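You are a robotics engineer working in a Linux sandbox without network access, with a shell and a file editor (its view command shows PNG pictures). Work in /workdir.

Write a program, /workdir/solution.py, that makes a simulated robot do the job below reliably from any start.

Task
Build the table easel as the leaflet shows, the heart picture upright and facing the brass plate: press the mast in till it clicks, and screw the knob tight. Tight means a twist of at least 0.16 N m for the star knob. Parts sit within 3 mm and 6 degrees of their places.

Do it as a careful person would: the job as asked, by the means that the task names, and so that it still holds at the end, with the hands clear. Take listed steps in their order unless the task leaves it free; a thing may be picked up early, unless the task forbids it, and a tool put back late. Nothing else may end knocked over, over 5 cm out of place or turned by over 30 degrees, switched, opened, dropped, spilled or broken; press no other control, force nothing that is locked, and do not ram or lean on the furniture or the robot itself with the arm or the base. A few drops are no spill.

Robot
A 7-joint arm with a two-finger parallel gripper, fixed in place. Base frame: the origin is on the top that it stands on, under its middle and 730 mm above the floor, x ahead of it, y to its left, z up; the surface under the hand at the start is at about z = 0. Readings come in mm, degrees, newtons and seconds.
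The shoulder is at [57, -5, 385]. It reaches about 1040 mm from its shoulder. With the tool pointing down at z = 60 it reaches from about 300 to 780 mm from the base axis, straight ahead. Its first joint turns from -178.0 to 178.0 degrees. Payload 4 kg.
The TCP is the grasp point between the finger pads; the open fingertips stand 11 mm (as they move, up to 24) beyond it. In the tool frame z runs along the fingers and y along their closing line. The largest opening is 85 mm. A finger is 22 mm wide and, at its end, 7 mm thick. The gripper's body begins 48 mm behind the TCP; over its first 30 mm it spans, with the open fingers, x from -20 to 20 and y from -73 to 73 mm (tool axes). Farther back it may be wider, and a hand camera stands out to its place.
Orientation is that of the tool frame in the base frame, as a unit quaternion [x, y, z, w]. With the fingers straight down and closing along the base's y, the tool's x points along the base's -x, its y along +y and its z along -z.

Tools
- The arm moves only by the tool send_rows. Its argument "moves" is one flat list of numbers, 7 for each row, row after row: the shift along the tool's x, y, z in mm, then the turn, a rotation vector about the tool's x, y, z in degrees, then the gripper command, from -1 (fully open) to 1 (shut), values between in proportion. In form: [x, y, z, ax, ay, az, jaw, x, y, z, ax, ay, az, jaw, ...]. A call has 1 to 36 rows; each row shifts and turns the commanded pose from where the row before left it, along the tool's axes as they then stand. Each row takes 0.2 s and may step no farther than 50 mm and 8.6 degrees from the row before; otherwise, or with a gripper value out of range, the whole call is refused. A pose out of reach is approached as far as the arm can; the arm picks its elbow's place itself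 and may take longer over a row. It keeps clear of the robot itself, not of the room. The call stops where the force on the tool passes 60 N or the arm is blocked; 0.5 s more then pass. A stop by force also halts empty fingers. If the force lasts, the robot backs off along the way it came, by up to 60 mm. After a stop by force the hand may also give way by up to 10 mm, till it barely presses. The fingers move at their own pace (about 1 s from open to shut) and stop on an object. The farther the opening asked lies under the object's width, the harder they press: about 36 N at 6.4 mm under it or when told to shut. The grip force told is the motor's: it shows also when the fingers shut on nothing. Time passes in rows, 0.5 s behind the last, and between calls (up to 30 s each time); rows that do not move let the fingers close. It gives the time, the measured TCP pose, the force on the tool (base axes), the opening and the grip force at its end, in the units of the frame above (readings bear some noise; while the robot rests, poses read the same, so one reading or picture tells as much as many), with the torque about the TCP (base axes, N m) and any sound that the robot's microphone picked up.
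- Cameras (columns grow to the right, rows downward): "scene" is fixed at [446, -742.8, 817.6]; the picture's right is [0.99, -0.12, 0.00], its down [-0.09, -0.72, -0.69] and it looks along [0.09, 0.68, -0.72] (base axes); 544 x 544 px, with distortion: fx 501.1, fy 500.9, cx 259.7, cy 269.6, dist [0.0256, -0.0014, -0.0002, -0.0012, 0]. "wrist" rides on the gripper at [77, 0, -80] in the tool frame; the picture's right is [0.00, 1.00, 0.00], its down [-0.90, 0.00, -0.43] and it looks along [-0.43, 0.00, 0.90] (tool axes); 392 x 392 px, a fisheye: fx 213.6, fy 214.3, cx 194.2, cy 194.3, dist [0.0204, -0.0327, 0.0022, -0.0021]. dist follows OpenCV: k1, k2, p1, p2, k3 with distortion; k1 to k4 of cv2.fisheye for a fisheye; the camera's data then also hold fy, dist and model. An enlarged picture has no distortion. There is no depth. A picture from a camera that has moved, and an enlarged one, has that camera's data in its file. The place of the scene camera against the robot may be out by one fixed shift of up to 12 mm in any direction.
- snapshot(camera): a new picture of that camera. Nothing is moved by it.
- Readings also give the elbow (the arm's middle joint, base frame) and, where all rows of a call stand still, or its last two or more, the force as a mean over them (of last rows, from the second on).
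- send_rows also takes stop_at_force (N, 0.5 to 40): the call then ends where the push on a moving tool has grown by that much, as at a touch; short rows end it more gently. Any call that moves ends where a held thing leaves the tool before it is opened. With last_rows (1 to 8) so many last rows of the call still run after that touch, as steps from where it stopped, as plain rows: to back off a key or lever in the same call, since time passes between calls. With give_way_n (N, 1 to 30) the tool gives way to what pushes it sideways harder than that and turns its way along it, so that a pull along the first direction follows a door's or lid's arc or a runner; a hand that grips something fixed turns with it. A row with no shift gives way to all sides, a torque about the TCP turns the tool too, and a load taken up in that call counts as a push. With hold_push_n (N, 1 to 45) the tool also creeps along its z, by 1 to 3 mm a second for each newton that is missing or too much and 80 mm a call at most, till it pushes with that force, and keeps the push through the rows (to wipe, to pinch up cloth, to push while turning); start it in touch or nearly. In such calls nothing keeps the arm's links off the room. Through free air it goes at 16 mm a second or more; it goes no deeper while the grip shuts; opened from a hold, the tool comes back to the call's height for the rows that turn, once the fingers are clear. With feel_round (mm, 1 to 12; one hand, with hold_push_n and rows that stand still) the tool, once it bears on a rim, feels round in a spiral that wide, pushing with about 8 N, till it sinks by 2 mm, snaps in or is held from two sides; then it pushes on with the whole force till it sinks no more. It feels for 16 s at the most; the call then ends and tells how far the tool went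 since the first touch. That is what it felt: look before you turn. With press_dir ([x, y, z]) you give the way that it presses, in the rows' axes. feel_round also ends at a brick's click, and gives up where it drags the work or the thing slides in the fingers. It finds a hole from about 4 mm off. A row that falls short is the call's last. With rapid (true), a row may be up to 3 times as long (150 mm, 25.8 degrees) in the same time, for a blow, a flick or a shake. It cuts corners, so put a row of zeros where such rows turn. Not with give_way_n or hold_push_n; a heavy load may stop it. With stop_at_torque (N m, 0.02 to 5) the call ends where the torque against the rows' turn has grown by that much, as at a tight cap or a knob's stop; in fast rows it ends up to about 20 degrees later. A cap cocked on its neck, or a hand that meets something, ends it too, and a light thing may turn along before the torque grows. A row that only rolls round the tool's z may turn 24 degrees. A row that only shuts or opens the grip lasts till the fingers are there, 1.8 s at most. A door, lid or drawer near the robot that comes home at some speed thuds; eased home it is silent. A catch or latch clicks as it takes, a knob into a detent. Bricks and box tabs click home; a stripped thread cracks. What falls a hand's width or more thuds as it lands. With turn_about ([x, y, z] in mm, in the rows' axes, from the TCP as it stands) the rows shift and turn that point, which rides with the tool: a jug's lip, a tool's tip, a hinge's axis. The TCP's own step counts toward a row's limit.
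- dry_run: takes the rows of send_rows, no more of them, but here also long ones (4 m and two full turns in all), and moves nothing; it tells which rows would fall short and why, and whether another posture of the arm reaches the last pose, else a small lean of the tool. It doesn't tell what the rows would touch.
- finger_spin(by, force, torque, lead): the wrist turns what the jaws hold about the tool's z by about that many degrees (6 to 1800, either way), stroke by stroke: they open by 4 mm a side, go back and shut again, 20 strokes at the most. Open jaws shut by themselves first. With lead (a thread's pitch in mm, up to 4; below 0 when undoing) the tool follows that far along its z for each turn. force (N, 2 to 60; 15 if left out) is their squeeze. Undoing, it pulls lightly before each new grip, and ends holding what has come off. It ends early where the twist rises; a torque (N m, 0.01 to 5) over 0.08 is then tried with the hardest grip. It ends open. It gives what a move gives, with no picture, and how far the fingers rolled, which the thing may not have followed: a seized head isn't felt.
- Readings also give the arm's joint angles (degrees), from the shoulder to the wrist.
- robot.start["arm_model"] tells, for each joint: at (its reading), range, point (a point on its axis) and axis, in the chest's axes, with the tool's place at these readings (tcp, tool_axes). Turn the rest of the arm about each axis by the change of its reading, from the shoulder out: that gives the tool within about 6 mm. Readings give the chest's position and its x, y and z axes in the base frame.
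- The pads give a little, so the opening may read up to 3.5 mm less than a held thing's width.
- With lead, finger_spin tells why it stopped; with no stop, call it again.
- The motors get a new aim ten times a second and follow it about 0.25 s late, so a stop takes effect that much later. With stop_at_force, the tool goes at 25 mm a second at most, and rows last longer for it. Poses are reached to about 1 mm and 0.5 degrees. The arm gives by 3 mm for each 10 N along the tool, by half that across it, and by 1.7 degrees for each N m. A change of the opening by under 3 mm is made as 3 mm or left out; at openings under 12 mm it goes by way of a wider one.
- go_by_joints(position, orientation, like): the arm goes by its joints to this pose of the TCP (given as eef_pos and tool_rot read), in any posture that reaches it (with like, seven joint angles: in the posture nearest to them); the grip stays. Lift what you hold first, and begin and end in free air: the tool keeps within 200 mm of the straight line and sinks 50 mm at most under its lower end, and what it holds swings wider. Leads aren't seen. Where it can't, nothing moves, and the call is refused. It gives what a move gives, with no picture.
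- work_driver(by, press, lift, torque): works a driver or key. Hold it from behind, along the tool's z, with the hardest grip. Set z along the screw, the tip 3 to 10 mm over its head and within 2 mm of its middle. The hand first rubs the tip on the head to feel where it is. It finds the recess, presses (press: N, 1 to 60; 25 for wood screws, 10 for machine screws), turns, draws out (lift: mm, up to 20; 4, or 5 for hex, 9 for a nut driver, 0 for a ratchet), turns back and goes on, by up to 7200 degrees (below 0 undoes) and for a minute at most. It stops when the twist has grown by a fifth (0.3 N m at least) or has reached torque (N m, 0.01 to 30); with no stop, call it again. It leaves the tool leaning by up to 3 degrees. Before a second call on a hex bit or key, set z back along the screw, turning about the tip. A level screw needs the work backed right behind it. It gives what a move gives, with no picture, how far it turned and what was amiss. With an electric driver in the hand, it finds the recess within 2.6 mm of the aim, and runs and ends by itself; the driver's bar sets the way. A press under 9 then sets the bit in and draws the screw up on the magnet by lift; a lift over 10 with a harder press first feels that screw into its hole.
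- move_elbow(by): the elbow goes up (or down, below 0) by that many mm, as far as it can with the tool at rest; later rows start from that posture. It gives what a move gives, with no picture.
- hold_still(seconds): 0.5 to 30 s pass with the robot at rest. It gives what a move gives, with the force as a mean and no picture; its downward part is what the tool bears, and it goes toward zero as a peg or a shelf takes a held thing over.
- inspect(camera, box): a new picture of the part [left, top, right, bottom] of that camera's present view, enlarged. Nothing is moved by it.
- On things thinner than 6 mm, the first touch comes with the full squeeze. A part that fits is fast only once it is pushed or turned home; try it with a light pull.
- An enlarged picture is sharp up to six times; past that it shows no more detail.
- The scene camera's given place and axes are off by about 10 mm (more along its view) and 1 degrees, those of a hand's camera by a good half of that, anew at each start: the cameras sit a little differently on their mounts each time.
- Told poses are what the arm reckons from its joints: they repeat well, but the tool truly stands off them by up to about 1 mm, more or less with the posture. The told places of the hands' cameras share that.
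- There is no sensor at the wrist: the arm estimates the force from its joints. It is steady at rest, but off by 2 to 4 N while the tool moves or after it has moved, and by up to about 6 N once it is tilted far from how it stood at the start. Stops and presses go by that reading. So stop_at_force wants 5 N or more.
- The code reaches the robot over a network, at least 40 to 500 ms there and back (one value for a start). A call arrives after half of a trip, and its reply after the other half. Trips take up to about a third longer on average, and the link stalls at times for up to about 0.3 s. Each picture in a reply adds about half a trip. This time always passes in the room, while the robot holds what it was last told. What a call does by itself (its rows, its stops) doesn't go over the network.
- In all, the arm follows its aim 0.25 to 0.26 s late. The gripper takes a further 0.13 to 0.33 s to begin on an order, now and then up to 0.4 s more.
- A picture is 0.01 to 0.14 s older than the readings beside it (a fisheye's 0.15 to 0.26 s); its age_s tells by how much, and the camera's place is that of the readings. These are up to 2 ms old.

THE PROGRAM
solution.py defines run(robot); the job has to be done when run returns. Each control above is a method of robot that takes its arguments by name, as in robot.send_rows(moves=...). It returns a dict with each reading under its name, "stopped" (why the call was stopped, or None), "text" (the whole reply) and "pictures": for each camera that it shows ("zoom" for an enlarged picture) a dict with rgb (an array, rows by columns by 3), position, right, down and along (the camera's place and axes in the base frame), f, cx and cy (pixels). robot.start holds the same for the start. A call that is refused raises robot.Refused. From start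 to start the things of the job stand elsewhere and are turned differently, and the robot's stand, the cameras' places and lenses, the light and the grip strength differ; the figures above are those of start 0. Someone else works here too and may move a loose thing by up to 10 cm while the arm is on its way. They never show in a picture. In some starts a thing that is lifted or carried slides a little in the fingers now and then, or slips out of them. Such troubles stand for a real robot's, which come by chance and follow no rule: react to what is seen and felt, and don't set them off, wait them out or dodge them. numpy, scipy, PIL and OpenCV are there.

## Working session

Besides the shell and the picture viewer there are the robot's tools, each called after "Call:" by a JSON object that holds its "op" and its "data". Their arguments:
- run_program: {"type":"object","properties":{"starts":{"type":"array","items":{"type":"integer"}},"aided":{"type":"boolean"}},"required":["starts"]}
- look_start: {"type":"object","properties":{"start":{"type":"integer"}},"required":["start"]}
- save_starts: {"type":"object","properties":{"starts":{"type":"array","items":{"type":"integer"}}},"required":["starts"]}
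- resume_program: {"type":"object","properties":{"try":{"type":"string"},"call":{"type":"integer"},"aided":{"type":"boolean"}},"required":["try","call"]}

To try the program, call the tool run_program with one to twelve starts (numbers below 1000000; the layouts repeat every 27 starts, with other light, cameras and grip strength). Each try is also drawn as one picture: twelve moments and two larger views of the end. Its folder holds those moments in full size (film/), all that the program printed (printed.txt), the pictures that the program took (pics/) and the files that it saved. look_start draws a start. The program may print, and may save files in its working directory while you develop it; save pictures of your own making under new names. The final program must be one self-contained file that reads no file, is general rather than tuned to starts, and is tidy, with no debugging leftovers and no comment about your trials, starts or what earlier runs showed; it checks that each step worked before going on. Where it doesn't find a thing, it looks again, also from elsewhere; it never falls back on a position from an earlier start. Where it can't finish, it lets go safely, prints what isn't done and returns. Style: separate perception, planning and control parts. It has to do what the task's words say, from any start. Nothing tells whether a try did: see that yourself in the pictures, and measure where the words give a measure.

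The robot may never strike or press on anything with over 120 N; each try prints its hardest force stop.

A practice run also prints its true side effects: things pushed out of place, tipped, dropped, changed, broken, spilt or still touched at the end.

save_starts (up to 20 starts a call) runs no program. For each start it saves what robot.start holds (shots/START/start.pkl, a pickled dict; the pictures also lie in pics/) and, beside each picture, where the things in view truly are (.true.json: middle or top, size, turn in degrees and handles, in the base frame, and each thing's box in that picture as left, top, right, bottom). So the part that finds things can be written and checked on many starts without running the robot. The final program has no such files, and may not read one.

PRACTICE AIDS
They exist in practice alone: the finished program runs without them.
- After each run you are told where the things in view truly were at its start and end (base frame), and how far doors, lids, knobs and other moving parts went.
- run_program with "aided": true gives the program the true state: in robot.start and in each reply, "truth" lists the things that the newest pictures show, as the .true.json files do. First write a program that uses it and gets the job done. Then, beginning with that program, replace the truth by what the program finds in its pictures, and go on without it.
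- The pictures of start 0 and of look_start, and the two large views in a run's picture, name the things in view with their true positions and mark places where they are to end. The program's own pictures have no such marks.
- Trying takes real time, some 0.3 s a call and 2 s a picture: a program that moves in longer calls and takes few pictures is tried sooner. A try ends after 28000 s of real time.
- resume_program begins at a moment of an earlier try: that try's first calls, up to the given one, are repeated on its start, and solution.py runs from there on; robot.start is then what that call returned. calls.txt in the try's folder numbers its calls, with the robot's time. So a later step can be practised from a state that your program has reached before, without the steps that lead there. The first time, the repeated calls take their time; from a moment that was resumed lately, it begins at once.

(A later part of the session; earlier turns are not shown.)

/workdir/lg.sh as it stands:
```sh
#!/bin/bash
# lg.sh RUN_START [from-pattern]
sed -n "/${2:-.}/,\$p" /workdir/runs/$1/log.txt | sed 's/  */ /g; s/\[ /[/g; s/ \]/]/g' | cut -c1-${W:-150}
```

```bash
cd /workdir; echo "== 0"; ./lg.sh 016_start0 "mast is in" | head -22; echo "== 13"; ./lg.sh 016_start13 "mast is in" | head -14; echo "== 9"; ./lg.sh 016_start9; echo "== 15"; ./lg.sh 016_start15 "ledge is in" | head -16;  echo "== 4"; ./lg.sh 016_start4 "mast is in" | head -42
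```

```text
== 0
 128 PRINT The mast is in place.
 128 GRASP ledge [-50. 0. 11.5] lean 15 w52.8 +32
 142 swing [273. -203. 115.] [-49. 41. -23. 126. 46. 37. 2.] dq 2.0 
 145 search ledge n=1 v18 0.44 [200.8 -222.7 18.8] err [0.8 0.3 0.8] yaw 0.5 tilt 0.0/0 1s
 145 GRASP ledge [-50. 0. 11.5] lean 15 w52.8 +32
 155 grip 53.1 34.7 [-0.4, -0.1, 2.7] 
 158 in hand v19 [0. -0. -0. 0. 0. 0.] 0.03 err [-76.7 -20. 0.2] yaw -0.3 tilt 0.4/0
 158 DEST [479.6 -84.4 53.1] True
 165 swing [506. -39. 299.] [3. 30. -0. 88. 14. 71. 49.] dq 0.0 
 168 in hand v20 [0. -0. -0. 0. 0. 0.] 0.05 err [-42.1 -67.3 0.4] yaw 0.1 tilt 0.2/1
 168 easel v21 0.01 err [-1. -0.2 0.9] yaw 0.1 tilt 0.0/0 mast [-0.1 0.7 0.2 0.4 -0.1 0.1]
 173 swing [489. -66. 338.] [-9. 21. 0. 94. 0. 66. 49.] dq 0.0 
 174 search foot n=1 v22 0.17 [468.1 -8.1 26.4] err [-3.9 70.9 0.4] yaw 162.3 tilt 0.0/0 1s
 185 swing [436. -107. 426.] [-14. 11. 2. 90. -0. 78. -123.] dq 2.0 
 186 search foot n=2 v23 0.11 [427.4 -199.8 35.2] err [-44.6 -120.8 9.2] yaw 162.9 tilt 0.0/0 1s
 195 swing [426. -111. 508.] [-23. 2. -6. 87. -0. 80. 0.] dq 6.0 
 196 search foot n=4 v27 0.16 [398.5 -31. 26.3] err [-73.5 48. 0.3] yaw 105.6 tilt 0.0/0 2s
 203 swing [411. 151. 507.] [15. 2. -8. 87. 0. 81. 0.] dq 8.0 
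 205 search foot n=8 v31 0.25 [516.1 303.5 26.3] err [44.1 382.5 0.3] yaw -124.2 tilt 0.0/0 4s
 205 DEST [507.5 299.6 52.3] True
 216 swing [528. 252. 298.] [20. 36. 0. 79. -16. 68. -79.] dq 0.0 
 218 in hand v32 [0. -0. -0. 0. 0. 0.] 0.08 err [-32.6 72.8 1.] yaw -0.1 tilt 0.1/0
== 13
 108 PRINT The mast is in place.
 108 GRASP ledge [50. 0. 11.5] lean 15 w52.8 +32
 122 swing [479. -94. 115.] [-15. 49. 0. 94. -4. 52. -10.] dq 0.0 
 124 search ledge n=1 v19 0.50 [412.3 -60.8 18.6] err [0.3 0.2 0.6] yaw -0.0 tilt 0.0/0 1s
 124 GRASP ledge [50. 0. 11.5] lean 15 w52.8 +32
 135 grip 53.2 22.8 [-2.0, 0.4, 1.2] 
 138 in hand v20 [-0.1 -0.1 -0.4 0. 0. 0.1] 0.39 err [0.3 -0.1 0.7] yaw -0.0 tilt 0.1/0
 138 DEST [630.3 73.6 53.2] True
 153 swing [553. 70. 357.] [46. 22. 50. 98. -21. 52. -167.] dq 0.0 
 155 in hand v21 [0.1 0.1 -0. -0. 0. -0.] 0.38 err [-0.3 1.1 1.3] yaw 0.1 tilt 0.8/1
 155 easel v22 0.30 err [0. 0.8 0.1] yaw -0.2 tilt 0.0/0 mast [0. 0.1 0. 0. 0. 0.]
 155 PRINT The ledge: there is no place for the ledge.
 155 PRINT The ledge: there is no place for the ledge.
 155 PRINT The ledge: there is no place for the ledge.
== 9
 9 swing [445. -51. 506.] [-8. 2. -0. 87. 0. 81. 0.] dq 0.0 
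 13 swing [388. 209. 506.] [27. 3. -6. 86. 0. 81. -0.] dq 6.0 
 14 search leaflet n=8 v7 0.50 [303.6 358.7 86.2] 3s
 14 search foot n=8 v7 0.33 [448.4 38.4 25.4] err [-3.6 -3.6 -0.6] yaw 0.4 tilt 0.0/0 4s
 14 PRINT Giving up: there is no place to look from. Not fitted: mast, ledge, picture, top holder, star knob.
== 15
 137 PRINT The ledge is in place.
 137 GRASP picture [39. 0. 83.5] lean 0 w16 +32
 141 swing [34. 478. 193.] [77. 40. -25. 96. 21. 48. 70.] dq 0.0 
 144 search picture n=1 v25 0.49 [71.8 477.5 68.7] err [-1.2 1.5 0.7] yaw -0.0 tilt 1.5/0 1s
 144 GRASP picture [39. 0. 83.5] lean 2 w16 +32
 152 grip 16.0 33.7 [1.2, 0.0, 1.1] 
 155 in hand v26 [-2.3 -0.1 1.4 0. 1.5 -0.] 0.24 err [0.9 -0.1 -0.7] yaw 0.2 tilt 1.1/1
 155 DEST [361.1 309.6 64.1] True
 161 swing [204. 450. 256.] [65. 32. -15. 93. 14. 57. 22.] dq 81.0 the held thing left the tool; the commanded pose is now the measured one thud
 161 PRINT The picture: it slipped out of the fingers.
 162 swing [205. 440. 340.] [70. 24. -2. 88. 1. 68. 27.] dq 2.0 
 163 search picture n=1 v27 0.52 [303.1 451.5 20.1] err [1.1 0.5 -1.9] yaw -89.4 tilt 75.2/90 3s
 195 swing [295. 443. 194.] [61. 39. -1. 92. 1. 49. 17.] dq 1.0 
 196 search picture n=1 v28 0.44 [302.8 451.4 22.2] err [0.8 0.4 0.2] yaw -89.7 tilt 75.2/90 1s
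 196 PRINT The picture: there is no way to take the picture.
 228 search picture n=1 v29 0.43 [302.4 451.6 22.4] err [0.4 0.6 0.4] yaw -89.7 tilt 75.3/90 1s
== 4
 102 PRINT The mast is in place.
 102 GRASP ledge [50. 0. 11.5] lean 15 w52.8 +32
 109 swing [165. -315. 114.] [-62. 43. 25. 117. -35. 43. 3.] dq 1.0 
 112 search ledge n=1 v18 0.49 [191. -245.1 18.5] err [1. -0.1 0.5] yaw -0.1 tilt 0.0/0 1s
 112 GRASP ledge [50. 0. 11.5] lean 15 w52.8 +32
 122 grip 53.2 26.1 [-1.1, -1.3, -0.1] 
 125 in hand v19 [-0.4 -0.3 0.3 -0. 0. -0.1] 0.41 err [0.8 -0. 0.3] yaw -0.3 tilt 0.2/0
 125 DEST [500.1 -19.2 52.1] True
 128 swing [191. -296. 73.] [-60. 47. 20. 120. -42. 35. 3.] dq 127.0 the held thing left the tool; the commanded pose is now the measured one 
 128 PRINT The ledge: it slipped out of the fingers.
 131 swing [227. -264. 329.] [-56. 6. 2. 116. -0. 58. 18.] dq 2.0 
 132 search ledge n=1 v20 0.46 [197.9 -250.9 18.1] err [0.9 0.1 0.1] yaw 0.4 tilt 0.0/0 2s
 132 GRASP ledge [50. 0. 11.5] lean 15 w52.8 +32
 138 swing [173. -321. 114.] [-77. 41. 1. 115. -14. 38. -20.] dq 1.0 
 141 search ledge n=1 v21 0.49 [197.8 -251. 18.6] err [0.8 -0. 0.6] yaw 0.3 tilt 0.1/0 1s
 141 GRASP ledge [50. 0. 11.5] lean 15 w52.8 +32
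 152 grip 53.2 26.8 [-0.8, -1.4, -0.3] 
 155 in hand v22 [-0.5 -0.4 0.2 -0. -0.2 -0.] 0.42 err [1.1 -0.3 -0.] yaw -0.9 tilt 0.0/0
 155 DEST [500.1 -19.2 52.1] True
 162 swing [452. -37. 299.] [29. 14. 50. 119. -29. 44. -124.] dq 0.0 
 164 in hand v23 [-0.3 0. 0.3 -0. -0. -0.] 0.35 err [0.8 -0.9 0.7] yaw 0.1 tilt 0.7/1
 164 easel v24 0.30 err [0.1 -0.2 -0.1] yaw -0.4 tilt 0.1/0 mast [0. 0. 0. -0. -0. 0.]
 164 DEST [502.1 -21.3 51.9] True
 174 line 162 6.0 off [-0. 0.1 8.4] 0.4 F [-1. -1.6 0.9] STOP 
 179 easel v25 0.15 err [0.1 -0.5 -0.1] yaw -0.4 tilt 0.1/0 mast [-0. 0.1 0. 0. 0. -0.1]
 179 sits v26 True [0.1 -0.3 0.1 0.7 0.4 0.2] 0.42 err [0.9 -0.2 0.] yaw -0.2 tilt 0.8/0
 179 PRINT The ledge is in place.
 179 GRASP picture [-39. 0. 83.5] lean 0 w16 +32
 187 swing [685. 90. 193.] [9. 55. 2. 59. -2. 67. -152.] dq 2.0 
 189 search picture n=1 v27 0.40 [716.7 110.6 68.7] err [-0.3 -1.4 0.7] yaw 179.2 tilt 4.9/0 1s
 189 GRASP picture [39. 0. 83.5] lean 5 w16 +32
 198 grip 16.0 26.8 [-1.8, -0.5, 0.6] 
 201 in hand v28 [0.6 -0.5 1.1 -0. 1.2 -0.] 0.15 err [-0.9 -1.9 -0.5] yaw 179.9 tilt 3.7/1
 201 DEST [498.1 -10.2 63.9] True
 206 swing [459. -22. 372.] [-1. 13. 3. 98. -1. 68. -157.] dq 3.0 
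 209 in hand v29 [-0.2 -0. 0.5 0. 0.3 -0.] 0.18 err [-0.8 -1.3 -0.3] yaw 179.9 tilt 0.8/3
 209 easel v30 0.22 err [0.1 -0.5 0.] yaw -0.5 tilt 0.1/0 mast [0. 0.1 0. 0. -0. -0.] ledge [0.1 -0. 0. 0. 0. 0.1]
 209 DEST [498.3 -10.6 64.1] True
 214 line 18 6.0 off [0.4 -0.4 9.3] 0.4 F [-1.2 -1.2 -1.7] STOP 
 218 easel v31 0.24 err [0.1 -0.4 0.2] yaw -0.5 tilt 0.1/0 mast [0. 0. 0. 0. 0. -0.1] ledge [-0.2 0.1 0. 0. -0. -0.1]
 218 sits v32 False [-3. -7.8 -2.6 -4.1 -1.1 0.2] 0.53 err [2.2 4.3 -3.] yaw -179.2 tilt 4.3/0
 218 PRINT The picture: it doesn't show in its place.
```

```bash
cd /workdir && ls && wc -l src/*.py && cat src/a_base.py src/b_shapes.py
```

```text
D.pkl
D2.pkl
D3.pkl
build.py
cal.py
dev_log.py
dev_motion.py
dev_noscrew.py
dev_phys.py
dev_survey.py
dev_t.py
dev_track.py
dims.py
dims2.py
dims3.py
e1.py
ed.py
explore_common.py
fake.py
hand_view.py
lay.py
lg.sh
lib.py
mont.py
pics
runs
shots
solution.py
src
start0
sv.py
t.py
t2.py
t3.py
t4.py
v
   98 src/a_base.py
  272 src/b_shapes.py
  278 src/c_vision.py
   79 src/d_arm.py
   83 src/e_scene.py
  193 src/f_grasps.py
  118 src/g_body.py
  214 src/h_eyes.py
  217 src/i_job.py
 1552 total
"""Builds the table easel: mast, ledge, heart picture, top holder and star knob, in this order.

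Lengths are in mm and angles in degrees; poses are 4 x 4 matrices in the base frame.
"""
import functools
import itertools

import cv2
import numpy as np
from scipy.ndimage import minimum_filter
from scipy.optimize import least_squares
from scipy.spatial.transform import Rotation

# ======================================================================================
# Geometry
# ======================================================================================

X, Y, Z = np.eye(3)


def unit(v):
    v = np.asarray(v, float)
    return v / np.maximum(np.linalg.norm(v, axis=-1, keepdims=True), 1e-12)


def pose(rotation=np.eye(3), position=(0, 0, 0)):
    rotation, position = np.asarray(rotation, float), np.asarray(position, float)
    out = np.zeros(np.broadcast_shapes(rotation.shape[:-2], position.shape[:-1]) + (4, 4))
    out[..., :3, :3], out[..., :3, 3], out[..., 3, 3] = rotation, position, 1
    return out


def shift(x=0.0, y=0.0, z=0.0):
    return pose(position=(x, y, z))


def turn(axis, degrees):
    vectors = np.multiply.outer(np.asarray(degrees, float), axis)
    return pose(Rotation.from_rotvec(vectors, degrees=True).as_matrix())


def from_vector(v):
    """The pose for a shift and a rotation vector."""
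    v = np.asarray(v, float)
    return pose(Rotation.from_rotvec(v[..., 3:], degrees=True).as_matrix(), v[..., :3])


def to_vector(t):
    return np.concatenate([t[..., :3, 3], Rotation.from_matrix(t[..., :3, :3]).as_rotvec(degrees=True)], -1)


def inverse(t):
    back = np.swapaxes(t[..., :3, :3], -1, -2)
    return pose(back, -(back @ t[..., :3, 3:])[..., 0])


def apply(t, points):
    """Carries points by one pose, or by each of a stack of poses."""
    points = np.asarray(points, float)
    if points.ndim == 1:
        return t[..., :3, :3] @ points + t[..., :3, 3]
    return points @ np.swapaxes(t[..., :3, :3], -1, -2) + t[..., None, :3, 3]


def gap(a, b):
    """The distance and the angle between two poses."""
    v = to_vector(inverse(a) @ b)
    return np.linalg.norm(v[..., :3], axis=-1), np.linalg.norm(v[..., 3:], axis=-1)


def angle(a, b):
    return np.degrees(np.arccos(np.clip(np.sum(unit(a) * unit(b), -1), -1, 1)))


def heading(degrees):
    return np.array([np.cos(np.radians(degrees)), np.sin(np.radians(degrees)), 0.0])


def azimuth(v):
    return np.degrees(np.arctan2(v[..., 1], v[..., 0]))


def frame(z, y, origin=(0, 0, 0)):
    """The pose with this z axis and, as nearly as can be, this y axis."""
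    z = unit(z)
    x = unit(np.cross(y, z))
    return pose(np.stack([x, np.cross(z, x), z], -1), origin)


def levelled(t, height):
    """The pose without its tilt, and at this height."""
    return shift(*t[:2, 3], height) @ turn(Z, azimuth(t[:3, 0]))


def between(a, b, parts):
    """Poses on the straight way from a to b."""
    parts = np.asarray(parts, float)[:, None]
    return a @ from_vector(parts * to_vector(inverse(a) @ b))


# ======================================================================================
# The things: each in its own frame, with z up from its underside and its front to -y.
# A box is (x0, x1, y0, y1, z0, z1).
# ======================================================================================

def loop(corners):
    corners = np.array(corners, float)
    return list(np.stack([corners, np.roll(corners, -1, 0)], 1))


def outline(x0, x1, y0, y1, z):
    return loop([(x0, y0, z), (x1, y0, z), (x1, y1, z), (x0, y1, z)])


def ring(radius, z, sides=8, lobes=0.0):
    return loop([heading(a) * (radius - lobes * np.cos(np.radians(6 * a))) + z * Z
                 for a in np.arange(sides) * 360 / sides])


def wires(box):
    low, high = outline(*box[:5]), outline(*box[:4], box[5])
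    return low + high + [np.array([a[0], b[0]]) for a, b in zip(low, high)]


def mouth(x0, x1, y0, y1, z, bevel):
    """The two rims of a bevelled hole; a bevel below 0 is that of a hole in an underside."""
    b = abs(bevel)
    return outline(x0 - b, x1 + b, y0 - b, y1 + b, z) + outline(x0, x1, y0, y1, z - bevel)


def carve(box, *holes):
    """Boxes that fill what the holes leave of a box."""
    pieces = [box]
    for hole in holes:
        whole, pieces = pieces, []
        for rest in map(list, whole):
            if any(rest[k] >= hole[k + 1] or rest[k + 1] <= hole[k] for k in (0, 2, 4)):
                pieces.append(rest)
                continue
            for k in (0, 2, 4):
                pieces += [rest[:k] + [a, b] + rest[k + 2:]
                           for a, b in ((rest[k], hole[k]), (hole[k + 1], rest[k + 1])) if a < b]
                rest[k:k + 2] = max(rest[k], hole[k]), min(rest[k + 1], hole[k + 1])
    return pieces


def skin(box, spacing, faces_only=False):
    """Points all over a box."""
    low, high = np.array(box[::2], float), np.array(box[1::2], float)
    ticks = [np.r_[0, (np.arange(n) + 0.5) / n, 1] for n in np.ceil((high - low) / spacing)]
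    grid = np.stack(np.meshgrid(*ticks), -1).reshape(-1, 3)
    sides = np.isin(grid, (0, 1)).sum(1)
    return low + (high - low) * grid[sides == 1 if faces_only else sides >= 1]


def behind(boxes, eye, points):
    """Which of the points the boxes hide from the eye."""
    ray = (points - eye)[:, None] + 1e-9
    a, b = (boxes[:, ::2] + 0.3 - eye) / ray, (boxes[:, 1::2] - 0.3 - eye) / ray
    enter, leave = np.minimum(a, b).max(2), np.maximum(a, b).min(2)
    return ((enter < leave) & (enter < 1) & (leave > 0)).any(1)


def along(edges, spacing):
    """Evenly spread points on edges, with the directions and the indices of their edges."""
    spans = edges[:, 1] - edges[:, 0]
    lengths = np.linalg.norm(spans, axis=1)
    ends = np.cumsum(lengths / spacing)
    at = np.arange(0.5, ends[-1])
    k = np.searchsorted(ends, at)
    return edges[k, 1] - spans[k] * ((ends[k] - at) / (lengths / spacing)[k])[:, None], unit(spans[k]), k


class Shape:
    """A rigid form: the boxes that it fills, its edges, and its colours as (material, box) pairs.

    It looks the same at so many turns about its z axis.
    """

    def __init__(self, name, boxes, edges=(), paint=(), turns=1):
        self.turns = turns
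        self.name, self.boxes, self.edges, self.paint = name, np.array(boxes, float), list(edges), list(paint)
        self.low, self.high = self.boxes[:, ::2].min(0), self.boxes[:, 1::2].max(0)
        self.middle, self.radius = (self.low + self.high) / 2, np.linalg.norm(self.high - self.low) / 2
        self.corners = np.array(list(itertools.product(*zip(self.low, self.high))))

    def joined(self, other, offset=(0, 0, 0)):
        """This shape with another one fixed to it."""
        sides = np.repeat(offset, 2)
        return Shape(self.name, [*self.boxes, *(other.boxes + sides)], self.edges + [e + offset for e in other.edges],
                     self.paint + [(material, box + sides) for material, box in other.paint], self.turns)

    def points(self):
        return np.unique(np.vstack([skin(box, 12) for box in self.boxes]).round(), axis=0)

    def marks(self):
        """A sparse likeness: points on edges, their directions, coloured spots and their materials."""
        edges = np.array(self.edges)
        points, directions, _ = along(edges, np.linalg.norm(edges[:, 1] - edges[:, 0], axis=1).sum() / 140)
        spots, materials = [], []
        for material in dict.fromkeys(m for m, _ in self.paint):
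            some = np.vstack([skin(box, self.radius / 6, True) for m, box in self.paint if m == material])
            some = some[np.any([~behind(self.boxes, self.middle + 2000 * d, some) for d in (X, -X, Y, -Y, Z, -Z)], 0)]
            spots += list(np.random.default_rng(0).permutation(some)[:24])
            materials += [list(MATERIALS).index(material)] * (len(spots) - len(materials))
        return points, directions, np.array(spots), np.array(materials)

    def sight(self):
        """Which marks show, by the elevation and the azimuth of the eye in steps of 10 degrees; not spots seen edge-on."""
        points = np.vstack([self.marks[0], self.marks[2]])
        eyes = [[turn(Z, a)[:3, :3] @ turn(Y, -e)[:3, 0] for a in range(-175, 180, 10)] for e in range(-85, 90, 10)]
        table = np.array([[~behind(self.boxes, self.middle + 9 * self.radius * e, points) for e in row] for row in eyes])
        spots = table[..., len(self.marks[0]):]
        spots &= minimum_filter(spots, (3, 3, 1), mode=("nearest", "wrap", "nearest"))
        return table


class Thing:
    """A shape at a pose."""

    def __init__(self, shape, at):
        self.shape, self.pose = shape, at

    @property
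    def middle(self):
        return apply(self.pose, self.shape.middle)

    @property
    def corners(self):
        return apply(self.pose, self.shape.corners)

    def hides(self, eye, points):
        back = inverse(self.pose)
        return behind(self.shape.boxes, apply(back, eye), apply(back, points))

    def distance(self, points):
        """How far the nearest of the points is from the thing, if that is under 50 mm."""
        points = points[np.linalg.norm(points - self.middle, axis=1) < self.shape.radius + 50]
        local, boxes = apply(inverse(self.pose), points)[:, None], self.shape.boxes
        out = np.maximum(boxes[:, ::2] - local, local - boxes[:, 1::2])
        return (np.linalg.norm(np.maximum(out, 0), axis=2) + np.minimum(out.max(2), 0)).min(initial=50)


def block(name, material, box):
    return Shape(name, [box], wires(box), [(material, box)])


def foot_shape():
    slab, top, plate = (-89.6, 89.6, -59.6, 59.6, 0, 26), (-40, 40, -18, 40, 26, 52), (-30, 30, -50, -34, 25, 26.8)
    wood = carve(top, (-12.3, 12.3, 11.7, 28.3, 30, 52))
    edges = wires(slab) + wires(top) + outline(*plate[:4], 26.7) + mouth(-11.3, 11.3, 12.7, 27.3, 52, 1.5)
    paint = [("walnut", box) for box in wood] + [("granite", slab), ("yellow", plate)]
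    return Shape("foot", [slab, plate] + wood, edges, paint)


def mast_shape():
    body = (-11, 11, -7, 7, 0, 162)
    edges = wires(body) + outline(-9, 9, -5, 5, 164) + ring(3.3, 172)
    return Shape("mast", [body, (-9, 9, -5, 5, 161, 164), (-3, 3, -3, 3, 163, 172)], edges, [("beech", body)], 2)


def ledge_shape():
    body = (-70, 70, -26.4, 26.4, 0, 18)
    wood = carve(body, (-12.4, 12.4, 2.1, 18.9, 0, 18), (-60, 60, -21, -2.2, 12, 18))
    edges = (wires(body) + mouth(-11.4, 11.4, 3.1, 17.9, 18, 1.5) + mouth(-11.4, 11.4, 3.1, 17.9, 0, -1.5)
             + mouth(-59.2, 59.2, -20.1, -3.1, 18, 1.5) + outline(-59.2, 59.2, -20.1, -3.1, 12))
    return Shape("ledge", wood, edges, [("beech", box) for box in wood])


def picture_shape():
    body = (-58.5, 58.5, -8, 8, 0, 117)
    edges = wires(body)
    for y in (-8, 8):
        edges += loop([(-49.5, y, 9), (49.5, y, 9), (49.5, y, 108), (-49.5, y, 108)])
    for x, z in ((58.5, 108), (-49.5, 117), (-58.5, 9), (49.5, 0)):
        edges.append(np.array([(x, -8, z), (x, 8, z)]))
    paint = [("beech", box) for box in carve(body, (-49.5, 49.5, -8, 8, 9, 108))] + [("yellow", (-49, 49, 7, 8, 9, 108))]
    for row, keys in enumerate((".#.#.", "#####", "#####", ".###.", "..#..")):
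        for column, key in enumerate(keys):
            x, z = 19.8 * (column - 2), 58.5 + 19.8 * (2 - row)
            paint.append(("red" if key == "#" else "white", (x - 1, x + 1, -8, -7, z - 1, z + 1)))
    return Shape("picture", [body], edges, paint)


def holder_shape():
    wood = carve((-28, 28, -26.5, 26.5, 0, 18), (-12.6, 12.6, 1.9, 19.1, 0, 18), (-28, 28, -21, -2.2, 0, 6))
    side = [(-26.5, 18), (-26.5, 0), (-22.1, 0), (-20.1, 2), (-20.1, 6), (-3.1, 6), (-3.1, 2), (-1.1, 0),
            (26.5, 0), (26.5, 18)]
    edges = loop([(-28, *p) for p in side]) + loop([(28, *p) for p in side])
    edges += [np.array([(-28, *p), (28, *p)]) for p in side]
    edges += mouth(-11.4, 11.4, 3.1, 17.9, 18, 2) + mouth(-11.4, 11.4, 3.1, 17.9, 0, -2)
    return Shape("top holder", wood, edges, [("walnut", box) for box in wood])


def knob_shape():
    star = [(-x, x, -y, y, 8, 21) for x, y in ((13.5, 8), (9, 11), (3, 15))]
    edges = ring(15.2, 8, 24, 1.1) + ring(15.2, 19.5, 24, 1.1)
    return Shape("star knob", star + [(-6.5, 6.5, -6.5, 6.5, 0, 9)], edges, [("black", box) for box in star], 6)


def leaflet_shape():
    """The card lies in the frame's xy plane; steps below it enclose its prop."""
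    card = (-210, 210, 0, 305, -2, 0)
    prop = [(-209, 209, 0.6 * (d + 42), 305 - 1.2 * d, -d - 42, -d) for d in (1, 42, 83, 124)]
    return Shape("leaflet", [card] + prop, outline(*card[:4], 0), [("white", card)])


@functools.lru_cache(None)
def hand_shape(opening):
    """The gripper with its cameras, in the tool's frame."""
    pad = opening / 2
    tip = fingertip(opening)
    finger = [(-11, 11, pad, pad + 7, tip - 38, tip), (-8.5, 8.5, pad + 6, pad + 14, tip - 40, tip - 4),
              (-15, 15, pad + 2, pad + 27, tip - 52, tip - 34), (-20, 20, 0.72 * pad + 1, pad + 32, -49, tip - 42)]
    body = [(-20, 20, -75, 75, -98, -48), (-32, 32, -42, 42, -107, -70), (-42, 42, -42, 42, -200, -106),
            (-57, -32, -18, 18, -125, -86), (62, 100, -15, 15, -121, -87), (34, 81, -48, 48, -173, -142)]
    return Shape("hand", finger + [(x0, x1, -y1, -y0, z0, z1) for x0, x1, y0, y1, z0, z1 in finger] + body)


def fingertip(opening):
    """How far the fingers reach beyond the TCP; they swing on links 57 mm long."""
    return np.sqrt(57.15 ** 2 - (opening / 2 - 5.6) ** 2) - 33.15


# The ranges of log(red / green), of log(green / blue) and of log(brightness / brightness of the picture).
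MATERIALS = {
    "beech": ((0.15, 0.45), (0.30, 0.80), (-1.2, 1.0)),
    "walnut": ((0.20, 0.60), (0.10, 0.40), (-2.0, -0.3)),
    "granite": ((-0.08, 0.15), (-0.08, 0.15), (-1.2, 0.3)),
    "yellow": ((0.00, 0.45), (0.45, 3.00), (-1.2, 1.0)),
    "red": ((0.45, 3.00), (-0.30, 0.40), (-2.0, 0.3)),
    "white": ((-0.08, 0.15), (-0.08, 0.15), (-0.4, 1.5)),
    "black": ((-0.08, 0.15), (-0.12, 0.10), (-3.0, -0.6)),
    "felt": ((-0.30, 0.00), (-0.05, 0.25), (-1.5, 0.3)),
}

FOOT, MAST, LEDGE, PICTURE, HOLDER, KNOB = (
    make() for make in (foot_shape, mast_shape, ledge_shape, picture_shape, holder_shape, knob_shape))
LEAFLET, LEAFLET_LEAN = leaflet_shape(), turn(X, 59)
MAT = Shape("mat", [(-125, 125, -120, 120, 0, 9)], outline(-125, 125, -120, 120, 9), [("felt", (-125, 125, -120, 120, 8, 9))], 2)
RACKS = {MAST: block("stand", "beech", (-25, 25, -20, 20, 0, 24)),
         PICTURE: block("rails", "beech", (-40, 40, 8.9, 21, 0, 20)).joined(block("", "beech", (-40, 40, -21, -8.9, 0, 20)))}

# The order of the leaflet. Each part's seat in the foot's frame, the part that it goes on or in, and
# how far above its seat it first meets that.
STEPS = {MAST: (shift(0, 20, 30), FOOT, 22), LEDGE: (shift(0, 9.5, 52), MAST, 150), PICTURE: (shift(0, -2.1, 64), LEDGE, 6),
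         HOLDER: (shift(0, 9.5, 175), MAST, 27), KNOB: (shift(0, 20, 201.5), MAST, 1)}


@functools.lru_cache(None)
def easel_shape(*parts):
    """The foot with these parts in their seats."""
    return easel_shape(*parts[:-1]).joined(parts[-1], STEPS[parts[-1]][0][:3, 3]) if parts else FOOT


# The ways that a part can lie; the first is upright.
SIDES = [np.eye(4), turn(X, 90), turn(X, -90), turn(X, 180), turn(Y, 90), turn(Y, -90)]
RESTS = {FOOT: SIDES[:1], MAST: [SIDES[0], SIDES[1], SIDES[4]], LEDGE: SIDES, PICTURE: SIDES, HOLDER: SIDES,
         KNOB: [SIDES[0], SIDES[3], SIDES[1], turn(X, 65)]}

# What lies behind the table, in the frame of the leaflet's front edge.
WALL = Shape("wall", [(-1500, 1500, 390, 900, -700, 1500)])

# The robot's own plate, column and post.
POST = np.array([-65, 165])
PEDESTAL = Thing(Shape("pedestal", [(-125, 125, -150, 235, 0, 105), (5, 115, -55, 55, 0, 440),
                                    (POST[0] - 40, POST[0] + 40, POST[1] - 40, POST[1] + 40, 0, 1100)]), np.eye(4))
```

```bash
cd /workdir && cat src/c_vision.py
```

```text
# ======================================================================================
# Perception
# ======================================================================================

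def blur(image, sigma):
    return cv2.GaussianBlur(image, (0, 0), sigma)


def lookup(image, pixels):
    pixels = np.asarray(pixels, np.float32)
    return cv2.remap(image, pixels[..., 0], pixels[..., 1], cv2.INTER_LINEAR, borderMode=cv2.BORDER_REPLICATE)


class View:
    """An enlarged picture of the wrist camera."""

    def __init__(self, picture, hand, mount):
        self.rgb, self.size, self.hand = picture["rgb"].astype(np.float32), len(picture["rgb"]), hand
        self.lens = np.array([[picture["f"], 0, picture["cx"]], [0, picture["f"], picture["cy"]], [0, 0, 1]])
        red, green, blue = np.moveaxis(blur(self.rgb, 0.7), 2, 0)
        self.tone = np.dstack([(red + green + blue) / 3, 1.5 * (red - green), 1.5 * (green - blue)])
        self.settle(mount, hand)

    def settle(self, mount, *covers):
        """Sets how the camera sat on the hand, and blanks out the things that cover the view."""
        self.pose, self.fields = self.hand.pose @ mount, {}
        self.open = np.pad(np.ones((self.size - 6, self.size - 6), np.float32), 3)
        for thing in covers:
            for box in thing.shape.boxes:
                points = apply(inverse(self.pose) @ thing.pose, skin(box, 25))
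                points = points[points[:, 2] > 15] @ self.lens.T
                if len(points):
                    cv2.fillConvexPoly(self.open, cv2.convexHull((points[:, :2] / points[:, 2:]).astype(np.int32)), 0)

    def project(self, points):
        """The pixels of points, and how many pixels a millimetre spans there."""
        p = apply(inverse(self.pose), points) @ self.lens.T
        depth = np.maximum(p[..., 2], 1)
        return p[..., :2] / depth[..., None], self.lens[0, 0] / depth

    def shows(self, points, margin=0.0):
        pixels, scale = self.project(points)
        return np.abs(pixels - self.size / 2).max(-1) < self.size / 2 + margin * np.minimum(scale, 5)

    def colours(self):
        red, green, blue = np.moveaxis(np.log(blur(self.rgb, 1.2) + 12), 2, 0)
        bright = (red + green + blue) / 3
        return np.dstack([red - green, green - blue, bright - np.percentile(bright, 85)])

    def likeness(self):
        """How much each pixel looks like each material."""
        ranges = np.array(list(MATERIALS.values()), np.float32)[:, None, None]
        inside = np.minimum(self.colours - ranges[..., 0], ranges[..., 1] - self.colours) / np.float32([0.08, 0.1, 0.4])
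        likeness = np.clip(1 + inside, 0, 1).prod(-1)
        likeness[list(MATERIALS).index("yellow"), blur(self.rgb, 2).min(2) > GLARE] = 1
        return likeness

    def field(self, scale):
        """The way that edges run (as a doubled angle) within about so many pixels, and whether a pixel counts."""
        level = int(np.clip(round(2 * np.log2(scale)), 0, 10))
        if level not in self.fields:
            scale = 2 ** (level / 2)
            tone = blur(self.tone, 0.2 + scale / 8)
            dy, dx = np.gradient(tone, axis=(0, 1)) / (tone[..., :1] + 30)
            xx, yy, xy = (dx * dx).sum(2), (dy * dy).sum(2), (dx * dy).sum(2)
            way = np.dstack([yy - xx, -2 * xy]) * (self.open / (xx + yy + FAINT ** 2))[..., None]
            way = (blur(way, scale) - 0.7 * blur(way, 3 * scale)) * (1 + 0.8 * scale)
            way /= np.sqrt(0.5 + (way ** 2).sum(2, keepdims=True))
            self.fields[level] = np.dstack([way, self.open]).astype(np.float32)
        return self.fields[level]

    def rate(self, shape, poses, slack, shown=True):
        """For a stack of poses: the evidence of edges within the slack, that of colours, and the share in sight."""
        points, directions, spots, materials = shape.marks
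        n, local = len(points), inverse(self.pose) @ poses
        eye = unit(inverse(local)[:, :3, 3] - shape.middle)
        facing = shape.sight[(np.degrees(np.arcsin(eye[:, 2])) / 10.01 + 9).astype(int), (azimuth(eye) / 10.01 + 18).astype(int)]
        m = (self.lens @ local[:, :3]).astype(np.float32).swapaxes(0, 1).reshape(-1, 4)
        u, v, depth = (m[:, :3] @ np.float32(np.vstack([points, spots]).T) + m[:, 3:]).reshape(3, len(poses), -1)
        depth = np.maximum(depth, 1)
        u, v = u / depth, v / depth
        du, dv, dz = (m[:, :3] @ np.float32(directions.T)).reshape(3, len(poses), -1)
        du, dv = du - u[:, :n] * dz, dv - v[:, :n] * dz
        length = np.sqrt(du * du + dv * dv) + 1e-3
        field = cv2.remap(self.field(slack * self.lens[0, 0] / depth[:, 0].mean()), u, v, cv2.INTER_LINEAR)
        counted = facing * shown * field[..., 2]
        edge = (counted[:, :n] * (field[:, :n, 0] * (du * du - dv * dv) + field[:, :n, 1] * 2 * du * dv) / length).sum(1)
        whole = (facing[:, :n] * length).sum(1) + 1
        share = (counted[:, :n] * length).sum(1) / whole
        rows, columns = (np.clip(w[:, n:], 0, self.size - 1).astype(int) for w in (v, u))
        colour = (self.likeness[materials, rows, columns] * counted[:, n:]).sum(1) / (counted[:, n:].sum(1) + 0.5)
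        return np.array([edge / whole, colour * share, share])


FAINT, GLARE = 0.03, 215


def hidden(view, things, points):
    return np.any([thing.hides(view.pose[:3, 3], points) for thing in things], 0)


def find_edges(view, pixels, normals, slack):
    """How far along the normals the picture's edges lie from these pixels, and how clear they are."""
    reach = np.ceil(2.5 * slack) + 1
    across = np.arange(-reach, reach + 0.1, 0.5)
    grid = pixels[:, None, None] + across[:, None, None] * normals[:, None, None]
    grid = grid + np.arange(-4, 5)[:, None] * (normals @ [[0, 1], [-1, 0]])[:, None, None]
    profile = lookup(view.tone, grid.reshape(len(pixels), -1, 2)).reshape(len(pixels), len(across), -1, 3).mean(2)
    steep = 2 * np.linalg.norm(np.gradient(profile, axis=1), axis=2) / (profile[..., :1].mean(1) + 30)
    peaks = (steep[:, 1:-1] >= steep[:, :-2]) & (steep[:, 1:-1] > steep[:, 2:])
    k = np.argmax(peaks * np.sqrt(steep[:, 1:-1]) * np.exp(-0.5 * (across[1:-1] / slack) ** 2), 1)
    rows = np.arange(len(pixels))
    a, b, c = (steep[rows, k + j] for j in range(3))
    offsets = across[k + 1] + 0.25 * np.clip((a - c) / np.minimum(a - 2 * b + c, -1e-9), -1, 1)
    return offsets, np.minimum(b / FAINT, 1) * peaks[rows, k]


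def fit(views, things, others, spread, start=None, axes=np.eye(3)):
    """Lays the edges of things that move as one onto those in the views.

    The first thing is believed to be at its pose within the spread (along the axes, and about them at its middle).
    Returns its best pose and how firmly the views hold that (as an inverse covariance).
    """
    believed = pose(axes, things[0].middle)
    members = [(thing.shape, inverse(believed) @ thing.pose) for thing in things]
    now = believed if start is None else start @ inverse(members[0][1])
    edges = np.vstack([apply(at, np.array(shape.edges)) for shape, at in members])
    prior, firmness = np.diag(1 / np.square(spread)), np.zeros((6, 6))
    for slack in (3, 2, 1.5, 1.2, 1):
        slopes, misses, weights = [np.zeros((0, 6))], [[]], [[]]
        for view in views:
            points, directions, owners = along(edges, 8 / view.project(now[:3, 3])[1].clip(0.2, 8))
            pixels, scale = view.project(apply(now, points))
            tangents = view.project(apply(now, points + directions))[0] - pixels
            keep = (lookup(view.open, pixels[None])[0] > 0.9) & (np.linalg.norm(tangents, axis=1) > 0.2 * scale)
            keep &= ~hidden(view, others + [Thing(shape, now @ at) for shape, at in members], apply(now, points))
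            if keep.any():
                points, pixels, normals = points[keep], pixels[keep], unit(tangents[keep]) @ [[0, 1], [-1, 0]]
                moves = [view.project(apply(now, points + 0.01 * axis))[0] - pixels for axis in (X, Y, Z)]
                pull = 100 * np.einsum("kij,ij->ik", moves, normals)
                offsets, clear = find_edges(view, pixels, normals, slack)
                slopes.append(np.c_[pull, np.radians(np.cross(points, pull))])
                misses.append(offsets)
                shared = np.bincount(owners[keep])[owners[keep]] * (0.05 + (0.12 * scale[keep]) ** 2)
                weights.append(clear ** 2 / (slack ** 2 + shared))
        slopes, misses, weights = np.vstack(slopes), np.concatenate(misses), np.concatenate(weights)
        step, drift = np.zeros(6), to_vector(inverse(believed) @ now)
        for _ in range(4):
            weighted = slopes.T * weights / (1 + ((misses - slopes @ step) / (0.6 * slack)) ** 2)
            firmness = weighted @ slopes
            step = np.linalg.solve(firmness + prior, weighted @ misses - prior @ drift)
        now = now @ from_vector(step)
    return now @ members[0][1], firmness


def score(views, shape, poses, slack, others=()):
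    """How well the views show the shape at each of a stack of poses: from about 0 to 1.

    What the others hide is reckoned for the first pose.
    """
    sums, middles = np.zeros((3, len(poses))), apply(poses, shape.middle)
    for view in views:
        shown = ~hidden(view, others, apply(poses[0], np.vstack(shape.marks[::2])))
        near = np.flatnonzero(view.shows(middles, 0.8 * shape.radius))
        for k in range(0, len(near), 1500):
            sums[:, near[k:k + 1500]] += view.rate(shape, poses[near[k:k + 1500]], slack, shown)
    edge, colour = sums[0] / np.hypot(sums[2], 0.6), sums[1] / (sums[2] + 0.01)
    return edge * (0.3 + 0.7 * colour)


def distinct(shape, poses, scores, apart, count):
    """The indices of the best poses that differ by more than a distance."""
    order = np.argsort(-scores)[:3000]
    corners, chosen = apply(poses[order], shape.corners[[0, 3, 5]]), []
    while len(order) and len(chosen) < count:
        chosen.append(order[0])
        keep = np.linalg.norm(corners - corners[0], axis=2).max(1) > apart
        order, corners = order[keep], corners[keep]
    return chosen


def climb(views, shape, seeds, spread, slack, others=(), axes=np.eye(3)):
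    """Improves poses by random steps that shrink from the spread on."""
    random = np.random.default_rng(0)
    finest = 1.2 / max(view.project(apply(seeds[0], shape.middle))[1].clip(0.2, 8) for view in views)
    size = 1.0
    while True:
        steps = random.normal(size=(max(40, 500 // len(seeds)), 6)) * spread * size
        steps[0] = 0
        pivots = pose(axes, apply(seeds, shape.middle))[:, None]
        tries = pivots @ from_vector(steps) @ inverse(pivots) @ seeds[:, None]
        scores = score(views, shape, tries.reshape(-1, 4, 4), max(slack * size, finest), others).reshape(len(seeds), -1)
        seeds, scores = tries[np.arange(len(seeds)), scores.argmax(1)], scores.max(1)
        seeds = seeds[distinct(shape, seeds, scores, slack, max(4, int(0.7 * len(seeds))))]
        size *= 0.75
        if slack * size < 0.6 * finest:
            return seeds


def resting(shape, rest):
    """The pose of a shape that lies in this way with its middle over the origin."""
    return shift(*-apply(rest, shape.middle)[:2], -apply(rest, shape.points)[:, 2].min()) @ rest


def lay_out(views, shape, rest, sites, step):
    """Poses of a shape at rest on the sites, at all turns; sites that show none of its colours are left out."""
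    rest = resting(shape, rest)
    middles, likely = sites + apply(rest, shape.middle), np.zeros(len(sites), bool)
    for view in views:
        pixels, scale = view.project(middles)
        near = view.shows(middles, shape.radius / 2)
        if near.any():
            tint = view.likeness[np.unique(shape.marks[3])].max(0) * view.open
            tint = blur(tint, min(30, shape.radius * np.median(scale[near]) / 5))
            likely[near] |= tint[tuple(pixels[near].astype(int).clip(0, view.size - 1).T[::-1])] > 0.15
    span = 360 / shape.turns if angle(rest[:3, 2], Z) < 1 else 360
    across = np.linalg.norm(np.ptp(apply(rest, shape.corners), axis=0)[:2])
    count = int(np.ceil(np.radians(span) * across / 2.4 / step))
    return (pose(position=sites[likely])[:, None] @ turn(Z, np.arange(count) * span / count) @ rest).reshape(-1, 4, 4)


def search(views, shape, rests, ground, centre, radius, hints=(), others=(), tilt=5):
    """The best score and pose of a shape within the radius: flat on the ground or, if clearly so, off it by some tilt."""
    step = 3 + 0.12 * np.prod(shape.high - shape.low) ** (1 / 3)
    ticks = np.arange(-radius, radius + 1, step)
    sites = np.stack(np.meshgrid(centre[0] + ticks, centre[1] + ticks, 0.0), -1).reshape(-1, 3)
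    sites = sites[np.linalg.norm((sites - centre)[:, :2], axis=1) <= radius]
    sites[:, 2] = ground(sites)
    flat = np.concatenate([lay_out(views, shape, rest, sites, step) for rest in rests])
    if not len(flat):
        return 0.0, None
    flat = flat[distinct(shape, flat, score(views, shape, flat, 0.6 * step), 2 * step, 40)]
    found, swing = [], np.degrees(step / shape.radius) / 2
    for seeds, sag, lean, doubt in [(flat, 0, 0, 0)] + [(np.array([*hints, *flat]), 2, tilt, 0.04)] * (tilt > 0):
        for at in climb(views, shape, seeds, np.array([step / 2, step / 2, sag, lean, lean, swing]), 0.6 * step):
            at = fit(views, [Thing(shape, at)], list(others), (5, 5, 0.6 + sag, 0.15 + lean, 0.15 + lean, 3))[0]
            found.append((score(views, shape, at[None], 0.5, others)[0] - doubt, at))
    return max(found, key=lambda f: f[0])


def find_held(view, cargo):
    """The best score and pose of a part between the pads; it may have slid along them or swung about their axis."""
    shape, hand, axes = cargo.shape, view.hand, view.hand.pose[:3, :3]
    fingers = [Thing(Shape("pads", hand.shape.boxes[[0, 1, 4, 5]]), hand.pose)]
    pads, spin = hand.pose @ shift(z=hand.shape.high[2] - 8), 10 * (shape is KNOB)
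    slides = [(x, 0, z, 0, swing, 0) for x in range(-12, 13, 3) for z in range(-9, 16, 3) for swing in range(-45, 46, 3)]
    seeds = pads @ from_vector([np.zeros(6), *slides]) @ inverse(pads) @ cargo.pose

    def doubt(poses):
        spine = shape.corners * ((0, 0, 1) if spin else 1)
        return 0.025 * np.sqrt(np.linalg.norm(apply(poses, spine) - apply(cargo.pose, spine), axis=2).mean(1))

    seeds = seeds[distinct(shape, seeds, score([view], shape, seeds, 2, fingers) - doubt(seeds), 4, 12)]
    seeds = [cargo.pose, *climb([view], shape, np.array([cargo.pose, *seeds]), np.array((1.5, 0, 1.5, 0, 1.5, spin)), 2, fingers, axes)]
    spread = (1.5, 0.4, 1.5, 0.06, 1.5, 0.06 + spin)
    found = np.array([fit([view], [Thing(shape, at)], fingers, spread, axes=axes)[0] for at in seeds])
    merits = score([view], shape, found, 0.3, fingers) - doubt(found)
    return merits.max(), found[merits.argmax()]


def true_mount(told, sightings, foot):
    """How the camera truly sits on the hand, from views of the foot; also the foot's pose and the worst misfit."""
    def misfits(x):
        mount, where = told @ from_vector(x[:6]), foot.pose @ from_vector(x[6:])
        out = [x[:6] / (6, 6, 8, 0.7, 0.7, 0.7), where[2, 3:], np.degrees(where[:2, 2]) / 0.1]
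        for view, seen, firmness in sightings:
            seen = Thing(FOOT, view.hand.pose @ mount @ inverse(view.pose) @ seen)
            off = np.r_[apply(where, FOOT.middle) - seen.middle, to_vector(where @ inverse(seen.pose))[3:]]
            doubt = np.linalg.inv(firmness + 1e-3 * np.eye(6)) + np.diag(np.square([0.4, 0.4, 0.4, 0.1, 0.1, 0.1]))
            out.append(np.linalg.solve(np.linalg.cholesky(doubt), off))
        return np.concatenate(out)

    best = least_squares(misfits, np.zeros(12))
    return told @ from_vector(best.x[:6]), foot.pose @ from_vector(best.x[6:]), np.abs(best.fun).max()
```

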